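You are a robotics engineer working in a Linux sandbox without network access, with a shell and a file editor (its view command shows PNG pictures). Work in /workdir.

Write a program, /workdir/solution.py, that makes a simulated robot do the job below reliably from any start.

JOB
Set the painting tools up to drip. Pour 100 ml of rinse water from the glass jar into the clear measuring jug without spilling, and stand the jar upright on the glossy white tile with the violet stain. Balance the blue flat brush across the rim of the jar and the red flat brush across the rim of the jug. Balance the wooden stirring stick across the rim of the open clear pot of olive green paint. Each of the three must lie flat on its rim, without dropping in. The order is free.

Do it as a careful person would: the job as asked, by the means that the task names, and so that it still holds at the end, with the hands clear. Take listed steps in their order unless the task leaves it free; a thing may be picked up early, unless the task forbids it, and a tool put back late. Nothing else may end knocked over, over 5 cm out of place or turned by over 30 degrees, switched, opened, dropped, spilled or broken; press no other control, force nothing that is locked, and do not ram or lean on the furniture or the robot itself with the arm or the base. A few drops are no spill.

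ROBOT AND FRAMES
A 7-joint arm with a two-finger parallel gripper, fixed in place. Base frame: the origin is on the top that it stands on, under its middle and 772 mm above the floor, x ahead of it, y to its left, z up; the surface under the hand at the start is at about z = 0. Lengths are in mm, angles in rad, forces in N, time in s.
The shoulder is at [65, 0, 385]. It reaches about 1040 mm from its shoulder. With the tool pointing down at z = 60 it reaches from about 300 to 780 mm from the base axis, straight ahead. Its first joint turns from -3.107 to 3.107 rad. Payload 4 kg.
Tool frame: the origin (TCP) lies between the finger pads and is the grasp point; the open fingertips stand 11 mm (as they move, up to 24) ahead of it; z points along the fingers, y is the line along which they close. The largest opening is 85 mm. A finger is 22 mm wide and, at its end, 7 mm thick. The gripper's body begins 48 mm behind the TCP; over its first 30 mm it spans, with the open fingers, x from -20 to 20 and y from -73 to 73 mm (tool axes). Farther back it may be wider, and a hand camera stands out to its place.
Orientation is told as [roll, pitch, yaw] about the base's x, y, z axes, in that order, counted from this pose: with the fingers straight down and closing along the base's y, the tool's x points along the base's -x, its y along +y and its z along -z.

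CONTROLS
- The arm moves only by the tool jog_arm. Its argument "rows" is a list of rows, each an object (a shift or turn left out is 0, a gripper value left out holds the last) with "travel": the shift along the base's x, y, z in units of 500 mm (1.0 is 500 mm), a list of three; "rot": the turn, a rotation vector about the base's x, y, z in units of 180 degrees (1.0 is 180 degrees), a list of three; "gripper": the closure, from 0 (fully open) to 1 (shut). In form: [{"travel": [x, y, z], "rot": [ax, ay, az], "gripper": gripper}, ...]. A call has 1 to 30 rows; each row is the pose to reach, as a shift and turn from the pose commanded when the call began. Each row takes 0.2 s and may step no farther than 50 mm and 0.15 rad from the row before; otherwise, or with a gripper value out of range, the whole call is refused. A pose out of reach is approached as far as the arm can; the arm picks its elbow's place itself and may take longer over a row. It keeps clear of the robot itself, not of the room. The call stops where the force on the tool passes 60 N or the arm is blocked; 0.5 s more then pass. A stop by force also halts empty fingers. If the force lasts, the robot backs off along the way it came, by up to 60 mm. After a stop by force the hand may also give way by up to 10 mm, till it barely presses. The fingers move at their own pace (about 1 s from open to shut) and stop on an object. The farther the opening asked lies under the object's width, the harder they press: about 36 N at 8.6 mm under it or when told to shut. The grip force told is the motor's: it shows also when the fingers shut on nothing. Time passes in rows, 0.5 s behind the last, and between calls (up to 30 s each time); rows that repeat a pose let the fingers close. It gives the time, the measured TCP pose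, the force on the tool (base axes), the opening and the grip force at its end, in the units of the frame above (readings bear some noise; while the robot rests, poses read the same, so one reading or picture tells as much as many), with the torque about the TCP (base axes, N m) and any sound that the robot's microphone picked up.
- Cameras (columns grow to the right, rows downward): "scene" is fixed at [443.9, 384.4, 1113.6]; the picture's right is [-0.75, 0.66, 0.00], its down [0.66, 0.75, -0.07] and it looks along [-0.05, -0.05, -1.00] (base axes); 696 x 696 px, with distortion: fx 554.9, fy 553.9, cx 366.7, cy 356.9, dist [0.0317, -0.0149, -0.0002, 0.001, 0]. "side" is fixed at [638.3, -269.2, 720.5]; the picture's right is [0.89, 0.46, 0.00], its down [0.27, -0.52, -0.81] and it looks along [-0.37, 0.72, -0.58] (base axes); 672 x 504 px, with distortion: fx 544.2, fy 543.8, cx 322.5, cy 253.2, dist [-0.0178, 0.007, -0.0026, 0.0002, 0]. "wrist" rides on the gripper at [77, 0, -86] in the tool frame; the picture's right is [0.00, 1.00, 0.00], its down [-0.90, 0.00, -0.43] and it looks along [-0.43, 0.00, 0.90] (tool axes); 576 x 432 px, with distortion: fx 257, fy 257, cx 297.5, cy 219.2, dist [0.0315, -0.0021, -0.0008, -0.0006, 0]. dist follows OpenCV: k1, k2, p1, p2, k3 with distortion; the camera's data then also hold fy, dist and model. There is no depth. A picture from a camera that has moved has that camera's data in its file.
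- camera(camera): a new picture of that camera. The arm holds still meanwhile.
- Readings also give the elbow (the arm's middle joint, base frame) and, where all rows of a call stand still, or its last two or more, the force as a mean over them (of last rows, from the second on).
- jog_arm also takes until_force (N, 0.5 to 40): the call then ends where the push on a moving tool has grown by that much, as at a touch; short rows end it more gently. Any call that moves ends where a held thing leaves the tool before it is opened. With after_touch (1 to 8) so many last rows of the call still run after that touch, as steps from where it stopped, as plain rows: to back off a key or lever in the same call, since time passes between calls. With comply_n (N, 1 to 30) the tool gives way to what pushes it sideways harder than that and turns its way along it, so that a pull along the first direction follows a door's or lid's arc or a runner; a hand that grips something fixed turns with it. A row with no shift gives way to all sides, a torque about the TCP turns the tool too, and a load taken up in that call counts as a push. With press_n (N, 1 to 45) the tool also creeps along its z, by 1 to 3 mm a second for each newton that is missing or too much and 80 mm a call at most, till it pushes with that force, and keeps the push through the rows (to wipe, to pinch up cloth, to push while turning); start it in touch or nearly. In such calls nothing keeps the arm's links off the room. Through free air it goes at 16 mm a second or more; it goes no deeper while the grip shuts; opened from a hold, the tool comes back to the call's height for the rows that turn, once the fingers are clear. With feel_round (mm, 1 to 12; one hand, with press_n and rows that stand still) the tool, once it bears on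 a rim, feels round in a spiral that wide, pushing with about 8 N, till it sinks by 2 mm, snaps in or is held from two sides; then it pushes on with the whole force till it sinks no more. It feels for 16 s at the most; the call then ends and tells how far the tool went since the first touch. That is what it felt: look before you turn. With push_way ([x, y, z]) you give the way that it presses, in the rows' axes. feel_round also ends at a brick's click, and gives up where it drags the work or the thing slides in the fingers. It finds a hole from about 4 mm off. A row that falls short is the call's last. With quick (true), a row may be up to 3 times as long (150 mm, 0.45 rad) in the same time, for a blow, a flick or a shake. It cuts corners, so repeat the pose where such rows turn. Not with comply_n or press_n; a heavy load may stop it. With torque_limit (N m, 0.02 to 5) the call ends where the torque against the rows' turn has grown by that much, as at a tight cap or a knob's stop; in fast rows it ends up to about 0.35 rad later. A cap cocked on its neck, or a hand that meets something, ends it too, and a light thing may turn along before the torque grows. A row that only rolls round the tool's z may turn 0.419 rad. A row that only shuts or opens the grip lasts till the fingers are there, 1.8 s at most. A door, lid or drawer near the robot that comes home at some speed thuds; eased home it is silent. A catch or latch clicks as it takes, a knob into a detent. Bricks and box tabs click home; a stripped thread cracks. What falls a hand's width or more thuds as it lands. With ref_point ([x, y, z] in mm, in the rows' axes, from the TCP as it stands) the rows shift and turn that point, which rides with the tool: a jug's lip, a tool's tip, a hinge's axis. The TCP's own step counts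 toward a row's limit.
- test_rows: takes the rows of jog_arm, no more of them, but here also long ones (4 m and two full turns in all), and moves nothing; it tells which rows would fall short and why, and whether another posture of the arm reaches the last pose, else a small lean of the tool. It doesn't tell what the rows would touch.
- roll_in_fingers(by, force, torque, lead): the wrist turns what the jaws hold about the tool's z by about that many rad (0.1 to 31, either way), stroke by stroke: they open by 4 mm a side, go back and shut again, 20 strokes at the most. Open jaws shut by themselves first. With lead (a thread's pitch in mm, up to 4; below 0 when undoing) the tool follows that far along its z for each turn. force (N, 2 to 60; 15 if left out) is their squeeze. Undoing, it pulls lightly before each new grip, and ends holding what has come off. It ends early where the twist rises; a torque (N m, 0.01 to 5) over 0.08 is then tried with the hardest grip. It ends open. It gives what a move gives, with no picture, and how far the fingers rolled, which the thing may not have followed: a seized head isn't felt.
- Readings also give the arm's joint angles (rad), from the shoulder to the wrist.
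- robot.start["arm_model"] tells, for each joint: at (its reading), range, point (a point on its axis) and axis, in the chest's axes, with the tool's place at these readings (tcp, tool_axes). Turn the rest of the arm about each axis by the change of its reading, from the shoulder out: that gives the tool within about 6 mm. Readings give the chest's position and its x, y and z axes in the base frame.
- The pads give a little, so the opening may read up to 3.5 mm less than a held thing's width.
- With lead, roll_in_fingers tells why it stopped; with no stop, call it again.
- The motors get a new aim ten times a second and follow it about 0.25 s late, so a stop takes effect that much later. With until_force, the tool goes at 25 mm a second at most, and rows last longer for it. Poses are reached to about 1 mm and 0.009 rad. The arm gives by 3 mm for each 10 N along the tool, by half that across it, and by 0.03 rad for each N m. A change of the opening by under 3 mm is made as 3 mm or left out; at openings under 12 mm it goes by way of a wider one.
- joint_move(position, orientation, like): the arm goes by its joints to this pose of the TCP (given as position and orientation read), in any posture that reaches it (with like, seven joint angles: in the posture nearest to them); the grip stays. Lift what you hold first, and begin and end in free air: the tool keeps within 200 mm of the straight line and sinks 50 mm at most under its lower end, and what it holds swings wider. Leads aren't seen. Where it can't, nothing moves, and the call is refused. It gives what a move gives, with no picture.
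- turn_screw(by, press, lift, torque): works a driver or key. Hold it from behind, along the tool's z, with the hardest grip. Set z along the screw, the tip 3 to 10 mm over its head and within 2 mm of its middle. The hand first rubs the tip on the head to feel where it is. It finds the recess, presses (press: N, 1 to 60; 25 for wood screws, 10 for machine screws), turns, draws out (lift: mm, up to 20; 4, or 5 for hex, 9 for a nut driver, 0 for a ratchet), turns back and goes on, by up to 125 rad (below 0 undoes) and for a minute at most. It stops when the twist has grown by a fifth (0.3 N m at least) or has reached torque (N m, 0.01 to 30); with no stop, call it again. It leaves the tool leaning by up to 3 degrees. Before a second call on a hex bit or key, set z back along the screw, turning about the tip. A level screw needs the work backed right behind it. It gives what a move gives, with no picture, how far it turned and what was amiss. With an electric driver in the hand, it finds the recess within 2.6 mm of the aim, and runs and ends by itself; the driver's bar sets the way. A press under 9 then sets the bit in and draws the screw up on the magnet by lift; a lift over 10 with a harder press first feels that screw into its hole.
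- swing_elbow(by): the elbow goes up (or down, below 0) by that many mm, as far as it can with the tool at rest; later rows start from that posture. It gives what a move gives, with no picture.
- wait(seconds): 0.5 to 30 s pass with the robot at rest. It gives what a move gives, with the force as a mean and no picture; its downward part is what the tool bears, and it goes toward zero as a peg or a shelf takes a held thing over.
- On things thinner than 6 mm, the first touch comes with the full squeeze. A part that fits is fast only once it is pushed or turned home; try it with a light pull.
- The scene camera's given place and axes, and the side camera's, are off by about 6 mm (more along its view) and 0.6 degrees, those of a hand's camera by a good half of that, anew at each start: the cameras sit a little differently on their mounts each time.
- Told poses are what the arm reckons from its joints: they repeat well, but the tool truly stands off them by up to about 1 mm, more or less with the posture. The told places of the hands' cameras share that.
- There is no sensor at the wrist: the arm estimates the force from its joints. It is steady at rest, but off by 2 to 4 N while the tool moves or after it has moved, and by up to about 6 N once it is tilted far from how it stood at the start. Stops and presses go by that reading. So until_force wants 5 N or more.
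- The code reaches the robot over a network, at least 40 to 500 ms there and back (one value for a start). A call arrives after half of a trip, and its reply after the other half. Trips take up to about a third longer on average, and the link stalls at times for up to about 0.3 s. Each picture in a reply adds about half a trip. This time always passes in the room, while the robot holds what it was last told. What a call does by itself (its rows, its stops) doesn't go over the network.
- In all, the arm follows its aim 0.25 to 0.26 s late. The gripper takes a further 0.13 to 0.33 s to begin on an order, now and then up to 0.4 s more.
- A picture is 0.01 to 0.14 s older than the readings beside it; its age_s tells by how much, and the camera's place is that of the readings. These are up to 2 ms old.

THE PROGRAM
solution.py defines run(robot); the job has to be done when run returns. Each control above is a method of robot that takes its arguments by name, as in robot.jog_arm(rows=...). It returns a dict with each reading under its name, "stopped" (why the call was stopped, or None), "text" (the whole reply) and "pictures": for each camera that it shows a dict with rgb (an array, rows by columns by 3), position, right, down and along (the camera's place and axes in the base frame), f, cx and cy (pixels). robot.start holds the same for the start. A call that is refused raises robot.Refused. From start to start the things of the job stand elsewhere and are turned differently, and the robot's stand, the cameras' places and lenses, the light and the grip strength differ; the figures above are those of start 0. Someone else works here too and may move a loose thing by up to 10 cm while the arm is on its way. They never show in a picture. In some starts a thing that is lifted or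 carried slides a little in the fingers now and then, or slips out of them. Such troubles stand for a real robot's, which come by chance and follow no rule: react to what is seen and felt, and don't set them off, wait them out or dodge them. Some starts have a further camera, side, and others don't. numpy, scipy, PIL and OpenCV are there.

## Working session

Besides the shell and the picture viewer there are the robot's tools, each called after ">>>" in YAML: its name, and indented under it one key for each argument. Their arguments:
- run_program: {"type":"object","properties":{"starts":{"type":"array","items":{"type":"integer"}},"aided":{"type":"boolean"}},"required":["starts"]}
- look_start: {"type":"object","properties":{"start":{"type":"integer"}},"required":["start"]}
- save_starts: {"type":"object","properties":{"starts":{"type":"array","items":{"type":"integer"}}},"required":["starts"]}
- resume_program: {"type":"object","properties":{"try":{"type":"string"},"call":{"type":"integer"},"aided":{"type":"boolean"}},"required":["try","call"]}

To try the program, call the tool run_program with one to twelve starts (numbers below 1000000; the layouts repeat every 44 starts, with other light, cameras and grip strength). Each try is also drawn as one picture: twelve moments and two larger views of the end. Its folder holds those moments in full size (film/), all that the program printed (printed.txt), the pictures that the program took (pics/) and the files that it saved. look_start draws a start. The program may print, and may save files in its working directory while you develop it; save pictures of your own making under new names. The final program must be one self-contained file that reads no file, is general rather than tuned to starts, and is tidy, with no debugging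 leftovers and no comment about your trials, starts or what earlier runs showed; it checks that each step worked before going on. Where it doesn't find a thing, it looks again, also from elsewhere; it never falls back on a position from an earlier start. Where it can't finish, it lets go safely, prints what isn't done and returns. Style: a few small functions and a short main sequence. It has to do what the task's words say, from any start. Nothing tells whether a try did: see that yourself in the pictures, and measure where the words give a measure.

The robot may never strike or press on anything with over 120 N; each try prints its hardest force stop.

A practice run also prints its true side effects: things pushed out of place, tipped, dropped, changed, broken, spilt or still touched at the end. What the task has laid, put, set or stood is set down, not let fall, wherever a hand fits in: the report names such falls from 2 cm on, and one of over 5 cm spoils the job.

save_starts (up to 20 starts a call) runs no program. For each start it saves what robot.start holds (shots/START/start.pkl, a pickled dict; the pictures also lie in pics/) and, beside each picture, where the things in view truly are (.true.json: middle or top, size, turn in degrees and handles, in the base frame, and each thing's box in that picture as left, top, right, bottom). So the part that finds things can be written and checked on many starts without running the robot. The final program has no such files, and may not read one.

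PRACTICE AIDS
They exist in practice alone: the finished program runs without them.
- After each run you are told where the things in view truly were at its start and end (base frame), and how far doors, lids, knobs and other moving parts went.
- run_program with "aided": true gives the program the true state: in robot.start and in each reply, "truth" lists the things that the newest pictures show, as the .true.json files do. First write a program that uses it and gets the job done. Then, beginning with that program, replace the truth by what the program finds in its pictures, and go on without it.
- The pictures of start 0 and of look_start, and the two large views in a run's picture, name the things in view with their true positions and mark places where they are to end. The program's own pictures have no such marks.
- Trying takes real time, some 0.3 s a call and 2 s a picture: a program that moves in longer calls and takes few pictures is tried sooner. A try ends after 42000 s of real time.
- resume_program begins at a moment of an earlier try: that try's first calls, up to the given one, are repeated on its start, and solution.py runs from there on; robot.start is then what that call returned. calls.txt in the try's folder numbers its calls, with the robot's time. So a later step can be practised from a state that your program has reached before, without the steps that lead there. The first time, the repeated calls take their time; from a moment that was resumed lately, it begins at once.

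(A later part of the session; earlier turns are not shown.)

View /workdir/view/a.png

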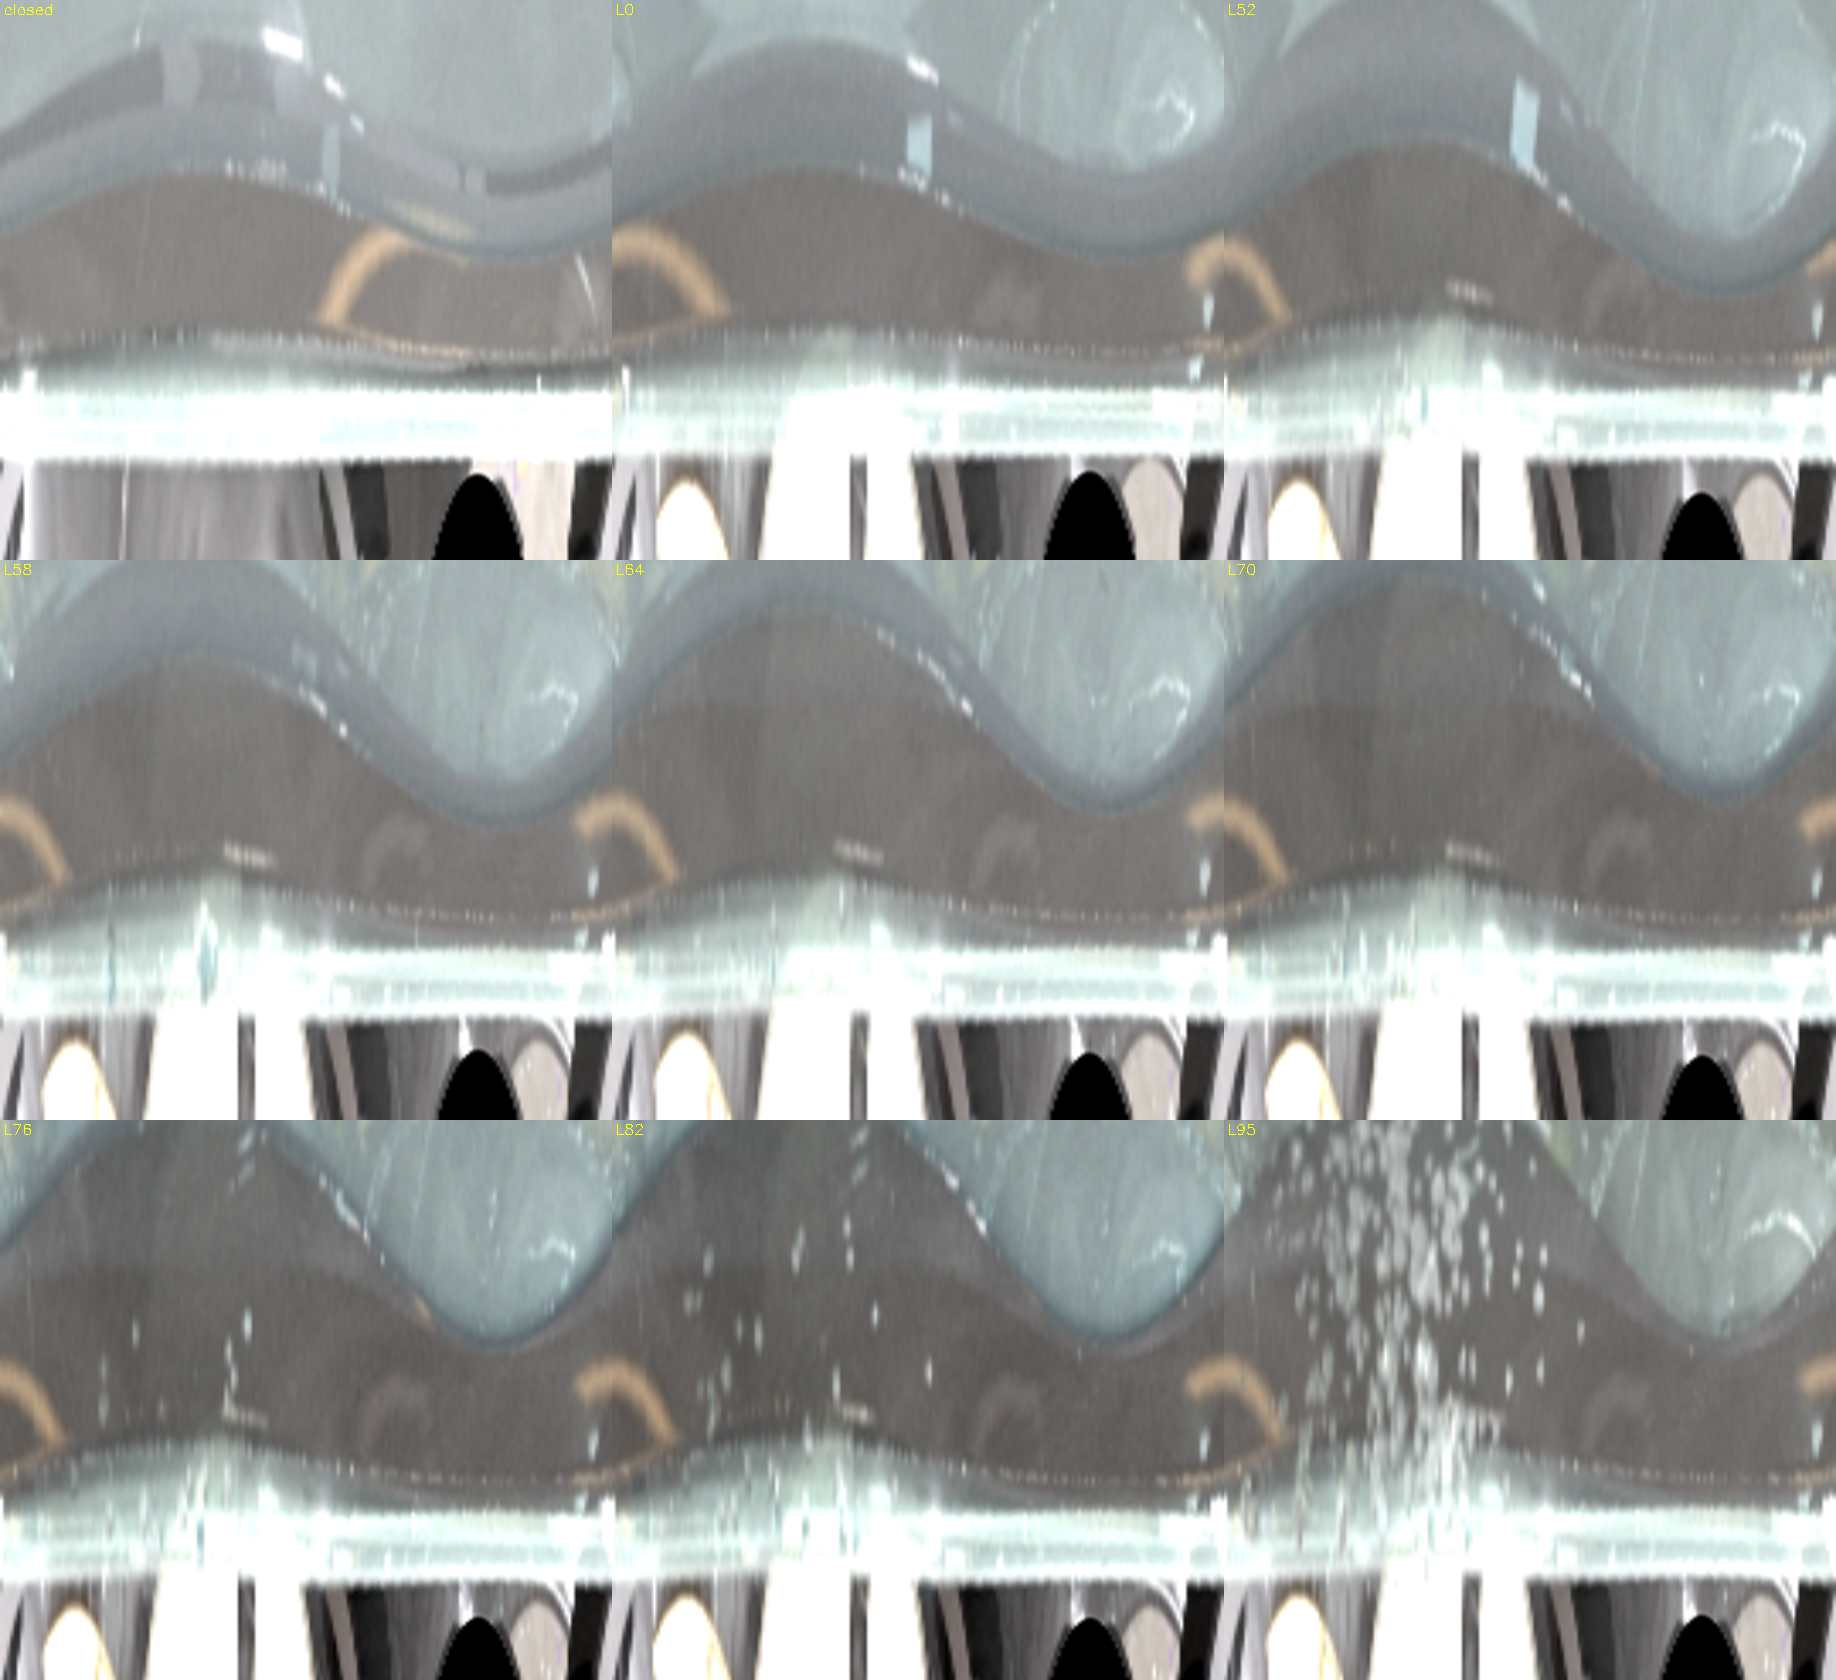

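```bash
cd /workdir; ls; ls dev runs view | head -100; cat dev/base.py; cat dev/cam.py; cat dev/mont.py
```

```text
dev
pics
runs
shots
solution.py
start0
view
dev:
base.py
cam.py
crops.py
kin_test.py
mont.py
polar.py
summ.py

runs:
004_start0
005_start34
006_start34
007_start0
008_start34

view:
a.png
b.png
import numpy as np, cv2, pickle, json, time
from scipy.spatial.transform import Rotation as Rot
DOWN = np.diag([-1.0, 1.0, -1.0])
CAM = np.array([77., 0, -86])
def tool_axes(azimuth, pitch):
    """fingers point along azimuth, pitch below the level; camera on top"""
    c, s = np.cos(azimuth), np.sin(azimuth)
    z = np.array([c*np.cos(pitch), s*np.cos(pitch), -np.sin(pitch)])
    x = np.array([c*np.sin(pitch), s*np.sin(pitch), np.cos(pitch)])
    return np.column_stack([x, np.cross(z, x), z])
class Arm:
    def __init__(s, robot):
        s.r = robot; s.last = robot.start; s.log = []; s.n = 0; s.p, s.R = s.mp, s.mR
    @property
    def mp(s): return np.array(s.last['position'], float)
    @property
    def mR(s): return Rot.from_euler('xyz', s.last['orientation']).as_matrix() @ DOWN
    def rows(s, poses, grip=None):
        out = []
        for p, R in poses:
            row = {'travel': ((p - s.p)/500).tolist(), 'rot': (Rot.from_matrix(R @ s.R.T).as_rotvec()/np.pi).tolist()}
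            if grip is not None: row['gripper'] = grip
            out.append(row)
        return out
    def line(s, p0, R0, p, R, step=40, turn=.12):
        rv = Rot.from_matrix(R @ R0.T).as_rotvec()
        n = int(max(1, np.ceil(np.linalg.norm(p - p0)/step), np.ceil(np.linalg.norm(rv)/turn)))
        return [(p0 + (p - p0)*k/n, Rot.from_rotvec(rv*k/n).as_matrix() @ R0) for k in range(1, n+1)]
    def follow(s, poses, grip=None, **kw):
        for i in range(0, len(poses), 30):
            s.last = s.r.jog_arm(rows=s.rows(poses[i:i+30], grip), **kw)
            s.p, s.R = poses[i:i+30][-1]
            if s.last['stopped'] or 'out of reach' in s.last['text']:
                s.p, s.R = s.mp, s.mR
                if 'as was asked' not in str(s.last['stopped']): print('STOPPED', s.last['stopped'])
                break
        return s.last
    def go(s, p, R=None, step=40, turn=.12, grip=None, **kw):
        R = s.R if R is None else R
        s.follow(s.line(s.p, s.R, np.array(p, float), R, step, turn), grip, **kw)
        return s.last
    def grip(s, g):
        s.last = s.r.jog_arm(rows=[{'gripper': g}]); return s.last
    def jmove(s, p, R, like=None):
        kw = {} if like is None else {'like': list(like)}
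        s.last = s.r.joint_move(position=list(map(float, p)), orientation=Rot.from_matrix(R @ DOWN).as_euler('xyz').tolist(), **kw)
        s.p, s.R = np.array(p, float), R
    def snap(s, cam, tag):
        r = s.r.camera(camera=cam)
        s.log.append((tag, cam, r['pictures'][cam], r.get('truth'), {k: v for k, v in s.last.items() if k not in ('pictures',)}))
        return r
    def save(s): pickle.dump(s.log, open('log.pkl', 'wb'))
def truth(r, name): return [t for t in r['truth'] if t['name'] == name]
import numpy as np, cv2, pickle, sys
sys.path.insert(0,'/workdir/dev')
from mont import mont
def project(c, P):
    d = np.asarray(P, float) - c['position']
    z = d @ c['along']; x = d @ c['right']/z; y = d @ c['down']/z
    k1,k2,p1,p2,k3 = c['dist']; r2 = x*x+y*y; g = 1+r2*(k1+r2*(k2+r2*k3))
    u = x*g+2*p1*x*y+p2*(r2+2*x*x); v = y*g+p1*(r2+2*y*y)+2*p2*x*y
    return np.stack([c['f']*u+c['cx'], c['fy']*v+c['cy']], -1)
def plane(c, o, ex, ey, w, h, res):
    u = np.arange(-w/2, w/2, res); v = np.arange(h/2, -h/2, -res)
    P = np.array(o,float) + u[None,:,None]*np.array(ex,float) + v[:,None,None]*np.array(ey,float)
    px = project(c, P).astype(np.float32)
    return cv2.remap(c['rgb'], px[...,0], px[...,1], cv2.INTER_CUBIC)[...,::-1].copy()
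def grid(im, w, h, res, step=10, off=(0,0)):
    for x in np.arange(-200,201,step):
        c=int(round((x+w/2)/res))
        if 0<=c<im.shape[1]:
            for y in np.arange(-200,201,step):
                r=int(round((h/2-y)/res))
                if 0<=r<im.shape[0]: cv2.circle(im,(c,r),1,(0,255,255) if x and y else (0,0,255),-1)
            cv2.putText(im,str(int(x+off[0])),(c-8,10),0,.35,(0,255,255),1)
    for y in np.arange(-200,201,step):
        r=int(round((h/2-y)/res))
        if 0<=r<im.shape[0]: cv2.putText(im,str(int(y+off[1])),(0,r+3),0,.35,(0,255,255),1)
    return im
def stretch(im, lo=1, hi=99):
    a,b=np.percentile(im,[lo,hi]); return np.clip((im.astype(float)-a)*255/(b-a),0,255).astype(np.uint8)
def load(run): 
    return {(t):(p,tr,l) for t,c,p,tr,l in pickle.load(open(f'/workdir/runs/{run}/log.pkl','rb'))}
import sys, cv2, numpy as np
def mont(files,cols,out,scale=1.0,labels=None):
    ims=[cv2.imread(f) if isinstance(f,str) else f for f in files]
    ims=[cv2.resize(i,None,fx=scale,fy=scale,interpolation=cv2.INTER_AREA if scale<1 else cv2.INTER_CUBIC) for i in ims]
    h=max(i.shape[0] for i in ims); w=max(i.shape[1] for i in ims)
    rows=(len(ims)+cols-1)//cols
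    M=np.zeros((rows*h,cols*w,3),np.uint8)
    for k,i in enumerate(ims):
        r,c=divmod(k,cols); M[r*h:r*h+i.shape[0],c*w:c*w+i.shape[1]]=i
        if labels: cv2.putText(M,str(labels[k]),(c*w+3,r*h+14),0,0.5,(0,255,255),1)
    cv2.imwrite(out,M)
if __name__=='__main__':
    mont(sys.argv[4:],int(sys.argv[2]),sys.argv[1],float(sys.argv[3]))
```

```bash
cd /workdir; cat dev/kin_test.py; cat dev/polar.py; cat dev/summ.py; cat solution.py | tail -90
```

```text
import sys; sys.path.insert(0,'dev')
from base import *
from cam import load
SHOULDER=np.array([60.,0,385]); UPPER,FORE,HAND=420.8,314.3,309.5
def postures(p,R):
    reach=p-HAND*R[:,2]-SHOULDER; d=np.linalg.norm(reach); u=reach/d
    if not 250<d<734: return np.zeros((0,7))
    a=(UPPER**2-FORE**2+d*d)/(2*d)
    side=np.cross([0,0,1],u); side/=np.linalg.norm(side)
    sw=np.linspace(-1.5,1.5,301)[:,None]
    up=a*u+np.sqrt(UPPER**2-a*a)*(np.cos(sw)*np.cross(u,side)+np.sin(sw)*side)
    z=up/UPPER; fz=(reach-up)/FORE
    y=np.cross(z,fz); y/=np.linalg.norm(y,axis=1,keepdims=True)
    A=Rot.from_matrix(np.stack([np.cross(y,z),y,z],-1)).as_euler('ZYZ')
    F=Rot.from_matrix(np.stack([np.cross(y,fz),y,fz],-1))
    W=(F.inv()*Rot.from_matrix(R*[-1,-1,1])).as_euler('ZYZ')
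    q=np.column_stack([A*[1,1,-1],np.arccos((z*fz).sum(1)),W*[-1,1,-1]])
    q2=q*[1,1,1,1,1,-1,1]+[0,0,0,0,np.pi,0,np.pi]
    return (np.vstack([q,q2])+np.pi)%(2*np.pi)-np.pi
for run in ['004_start0','005_start34']:
  for t,(pic,tr,l) in load(run).items():
    R=Rot.from_euler('xyz',l['orientation']).as_matrix()@DOWN
    Q=postures(np.array(l['position']),R); q=np.array(l['joint angles'])
    k=np.abs(Q-q).sum(1).argmin(); print(t,np.round(Q[k]-q,2))
import sys; sys.path.insert(0,'dev')
from cam import *
from scipy.ndimage import map_coordinates, gaussian_filter1d
from scipy.optimize import least_squares
def polar(c, centre, radii, n=180):
    a=np.arange(n)*2*np.pi/n
    P=np.array(centre,float)+radii[:,None,None]*np.stack([np.cos(a),np.sin(a),0*a],-1)
    px=project(c,P).astype(np.float32)
    return cv2.remap(c['rgb'].astype(np.float32),px[...,0],px[...,1],cv2.INTER_CUBIC),a
if __name__=='__main__':
    L=load('008_start34'); ims=[]; tags=['closed','L0','L52','L58','L64','L70','L76','L82','L95']
    for t in tags:
        c,tr,l=L[t]
        p=np.array(l['position']); f=np.array([np.cos(np.radians(100)),np.sin(np.radians(100)),0])
        ctr=p+4*f+[0,0,28]+np.array([-4,-2,0])
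        r=np.arange(14,42,.1)
        for it in range(3):
            im,a=polar(c,ctr,r); g=gaussian_filter1d(im.mean(2),3,axis=0,order=1); w=(r>30)&(r<37)
            e=r[w][g[w].argmax(0)]
            s=least_squares(lambda x:x[0]+x[1]*np.cos(a)+x[2]*np.sin(a)-e,[33,0,0],loss='cauchy',f_scale=.2).x
            ctr[:2]+=s[1:]
        print(t,s,ctr-p,c['position']-p)
        ims.append(cv2.resize(stretch(np.clip(im,0,255).astype(np.uint8),1,90)[...,::-1],None,fx=3.4,fy=2))
    mont(ims,3,'view/a.png',1,tags)
import pickle, json, numpy as np
for s in range(60):
    st=pickle.load(open(f'shots/{s}/start.pkl','rb'))
    T={}
    for cam in ['scene','side','wrist']:
        try: th=json.load(open(f'shots/{s}/pics/000_{cam}.true.json'))['things']
        except: continue
        for t in th:
            if t['name'] in('rinse jar','measuring jug','mixing tile','flat brush','stirring stick','pot of olive paint'):
                T.setdefault((t['name'],tuple(t['centre'])),t)
    print(s,st['position'],list(st['pictures']),st['pictures']['scene']['position'],st['pictures']['scene']['rgb'].shape,st['pictures']['wrist']['rgb'].shape, st['pictures']['wrist']['f'])
    print('    ',' | '.join(f"{k[0].split()[-1]} {int(t['centre'][0])},{int(t['centre'][1])} {int(t['yaw'])} {[int(x) for x in t['size']]}" for k,t in sorted(T.items())))
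from scipy.spatial.transform import Rotation as Rot
DOWN = np.diag([-1.0, 1.0, -1.0])
CAM = np.array([77., 0, -86])
def tool_axes(azimuth, pitch):
    """fingers point along azimuth, pitch below the level; camera on top"""
    c, s = np.cos(azimuth), np.sin(azimuth)
    z = np.array([c*np.cos(pitch), s*np.cos(pitch), -np.sin(pitch)])
    x = np.array([c*np.sin(pitch), s*np.sin(pitch), np.cos(pitch)])
    return np.column_stack([x, np.cross(z, x), z])
class Arm:
    def __init__(s, robot):
        s.r = robot; s.last = robot.start; s.log = []; s.n = 0; s.p, s.R = s.mp, s.mR
    @property
    def mp(s): return np.array(s.last['position'], float)
    @property
    def mR(s): return Rot.from_euler('xyz', s.last['orientation']).as_matrix() @ DOWN
    def rows(s, poses, grip=None):
        out = []
        for p, R in poses:
            row = {'travel': ((p - s.p)/500).tolist(), 'rot': (Rot.from_matrix(R @ s.R.T).as_rotvec()/np.pi).tolist()}
            if grip is not None: row['gripper'] = grip
            out.append(row)
        return out
    def line(s, p0, R0, p, R, step=40, turn=.12):
        rv = Rot.from_matrix(R @ R0.T).as_rotvec()
        n = int(max(1, np.ceil(np.linalg.norm(p - p0)/step), np.ceil(np.linalg.norm(rv)/turn)))
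        return [(p0 + (p - p0)*k/n, Rot.from_rotvec(rv*k/n).as_matrix() @ R0) for k in range(1, n+1)]
    def follow(s, poses, grip=None, **kw):
        for i in range(0, len(poses), 30):
            s.last = s.r.jog_arm(rows=s.rows(poses[i:i+30], grip), **kw)
            s.p, s.R = poses[i:i+30][-1]
            if s.last['stopped'] or 'out of reach' in s.last['text']:
                s.p, s.R = s.mp, s.mR
                if 'as was asked' not in str(s.last['stopped']): print('STOPPED', s.last['stopped'])
                break
        return s.last
    def go(s, p, R=None, step=40, turn=.12, grip=None, **kw):
        R = s.R if R is None else R
        s.follow(s.line(s.p, s.R, np.array(p, float), R, step, turn), grip, **kw)
        return s.last
    def grip(s, g):
        s.last = s.r.jog_arm(rows=[{'gripper': g}]); return s.last
    def jmove(s, p, R, like=None):
        kw = {} if like is None else {'like': list(like)}
        s.last = s.r.joint_move(position=list(map(float, p)), orientation=Rot.from_matrix(R @ DOWN).as_euler('xyz').tolist(), **kw)
        s.p, s.R = np.array(p, float), R
    def snap(s, cam, tag):
        r = s.r.camera(camera=cam)
        s.log.append((tag, cam, r['pictures'][cam], r.get('truth'), {k: v for k, v in s.last.items() if k not in ('pictures',)}))
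        return r
    def save(s): pickle.dump(s.log, open('log.pkl', 'wb'))
def truth(r, name): return [t for t in r['truth'] if t['name'] == name]
def run(robot):
    a = Arm(robot); st = robot.start
    Z = np.array([0, 0, 1.])
    def say(tag): 
        l = a.last; t = truth(l, 'rinse jar'); print(tag, l['time'], l['position'], 'F', l['contact_force'], 'gap', l['finger_gap'], l['joint angles'], t, str(l['stopped'])[:40])
    try:
        az = np.radians(100); f = np.array([np.cos(az), np.sin(az), 0]); R = tool_axes(az, np.radians(45))
        jar = np.array([552., 342, 72]); jug = np.array([294., 248, 145])
        g = jar - 4*f
        a.go([400, 300, 400]); a.go(g - 70*R[:, 2] + 150*Z, R, grip=0); a.go(g - 70*R[:, 2]); a.snap('wrist', 'pre')
        a.go(g, step=10); a.grip(1); a.snap('wrist', 'closed')
        a.go(g + 190*Z, step=20)
        lip = R.T @ (np.array([552, 342, 100]) + 33.5*f - g)
        def pose(th):
            Rt = Rot.from_rotvec(np.cross(Z, f)*np.radians(th)).as_matrix() @ R
            h = np.interp(th, [0, 45, 70, 90], [120, 70, 40, 25])
            return jug - 15*f + h*Z - Rt @ lip, Rt
        a.go(*pose(0), step=20); robot.wait(seconds=1.5); say('over'); a.snap('wrist', 'L0'); a.snap('side', 'S0')
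        for th in [46, 52, 58, 64, 70, 76, 82, 95]:
            a.follow([pose(t) for t in list(np.arange(5, th - 10, 5)) + list(np.arange(th - 10, th + .1, 1.))])
            say(f'tilt {th}'); a.snap('wrist', f'T{th}a')
            if th in (58, 70): a.snap('side', f'S{th}')
            a.last = robot.wait(seconds=4); say('waited'); a.snap('wrist', f'T{th}')
            a.follow([pose(t) for t in np.linspace(th, 0, 20)[1:]])
            a.last = robot.wait(seconds=1.5); say('up'); a.snap('wrist', f'L{th}'); a.snap('side', f'SL{th}')
        a.go(g + 190*Z, R, step=20); a.go(g + 1*Z, step=15); a.grip(0); a.go(a.p - 90*R[:, 2], step=15); a.go(a.p + 200*Z)
        def look(t, az, pitch, d, tag, via=None):
            R = tool_axes(np.radians(az), np.radians(pitch))
            p = t - R @ np.array([-.43, 0, .9])*d - R @ CAM
            if via: a.go([*a.p[:2], via]); a.go([*p[:2], via], R)
            a.go(p, R); a.snap('wrist', tag)
        look(jug, 100, 65, 200, 'jug top', 330)
        look(jug - 55*Z, 140, 10, 260, 'jug 10', 330)
        look(jug - 85*Z, 140, 5, 220, 'jug 5')
        look(jug - 120*Z, 140, -8, 220, 'jug -8')
        a.go(a.p + 250*Z)
    finally:
        a.save()
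```

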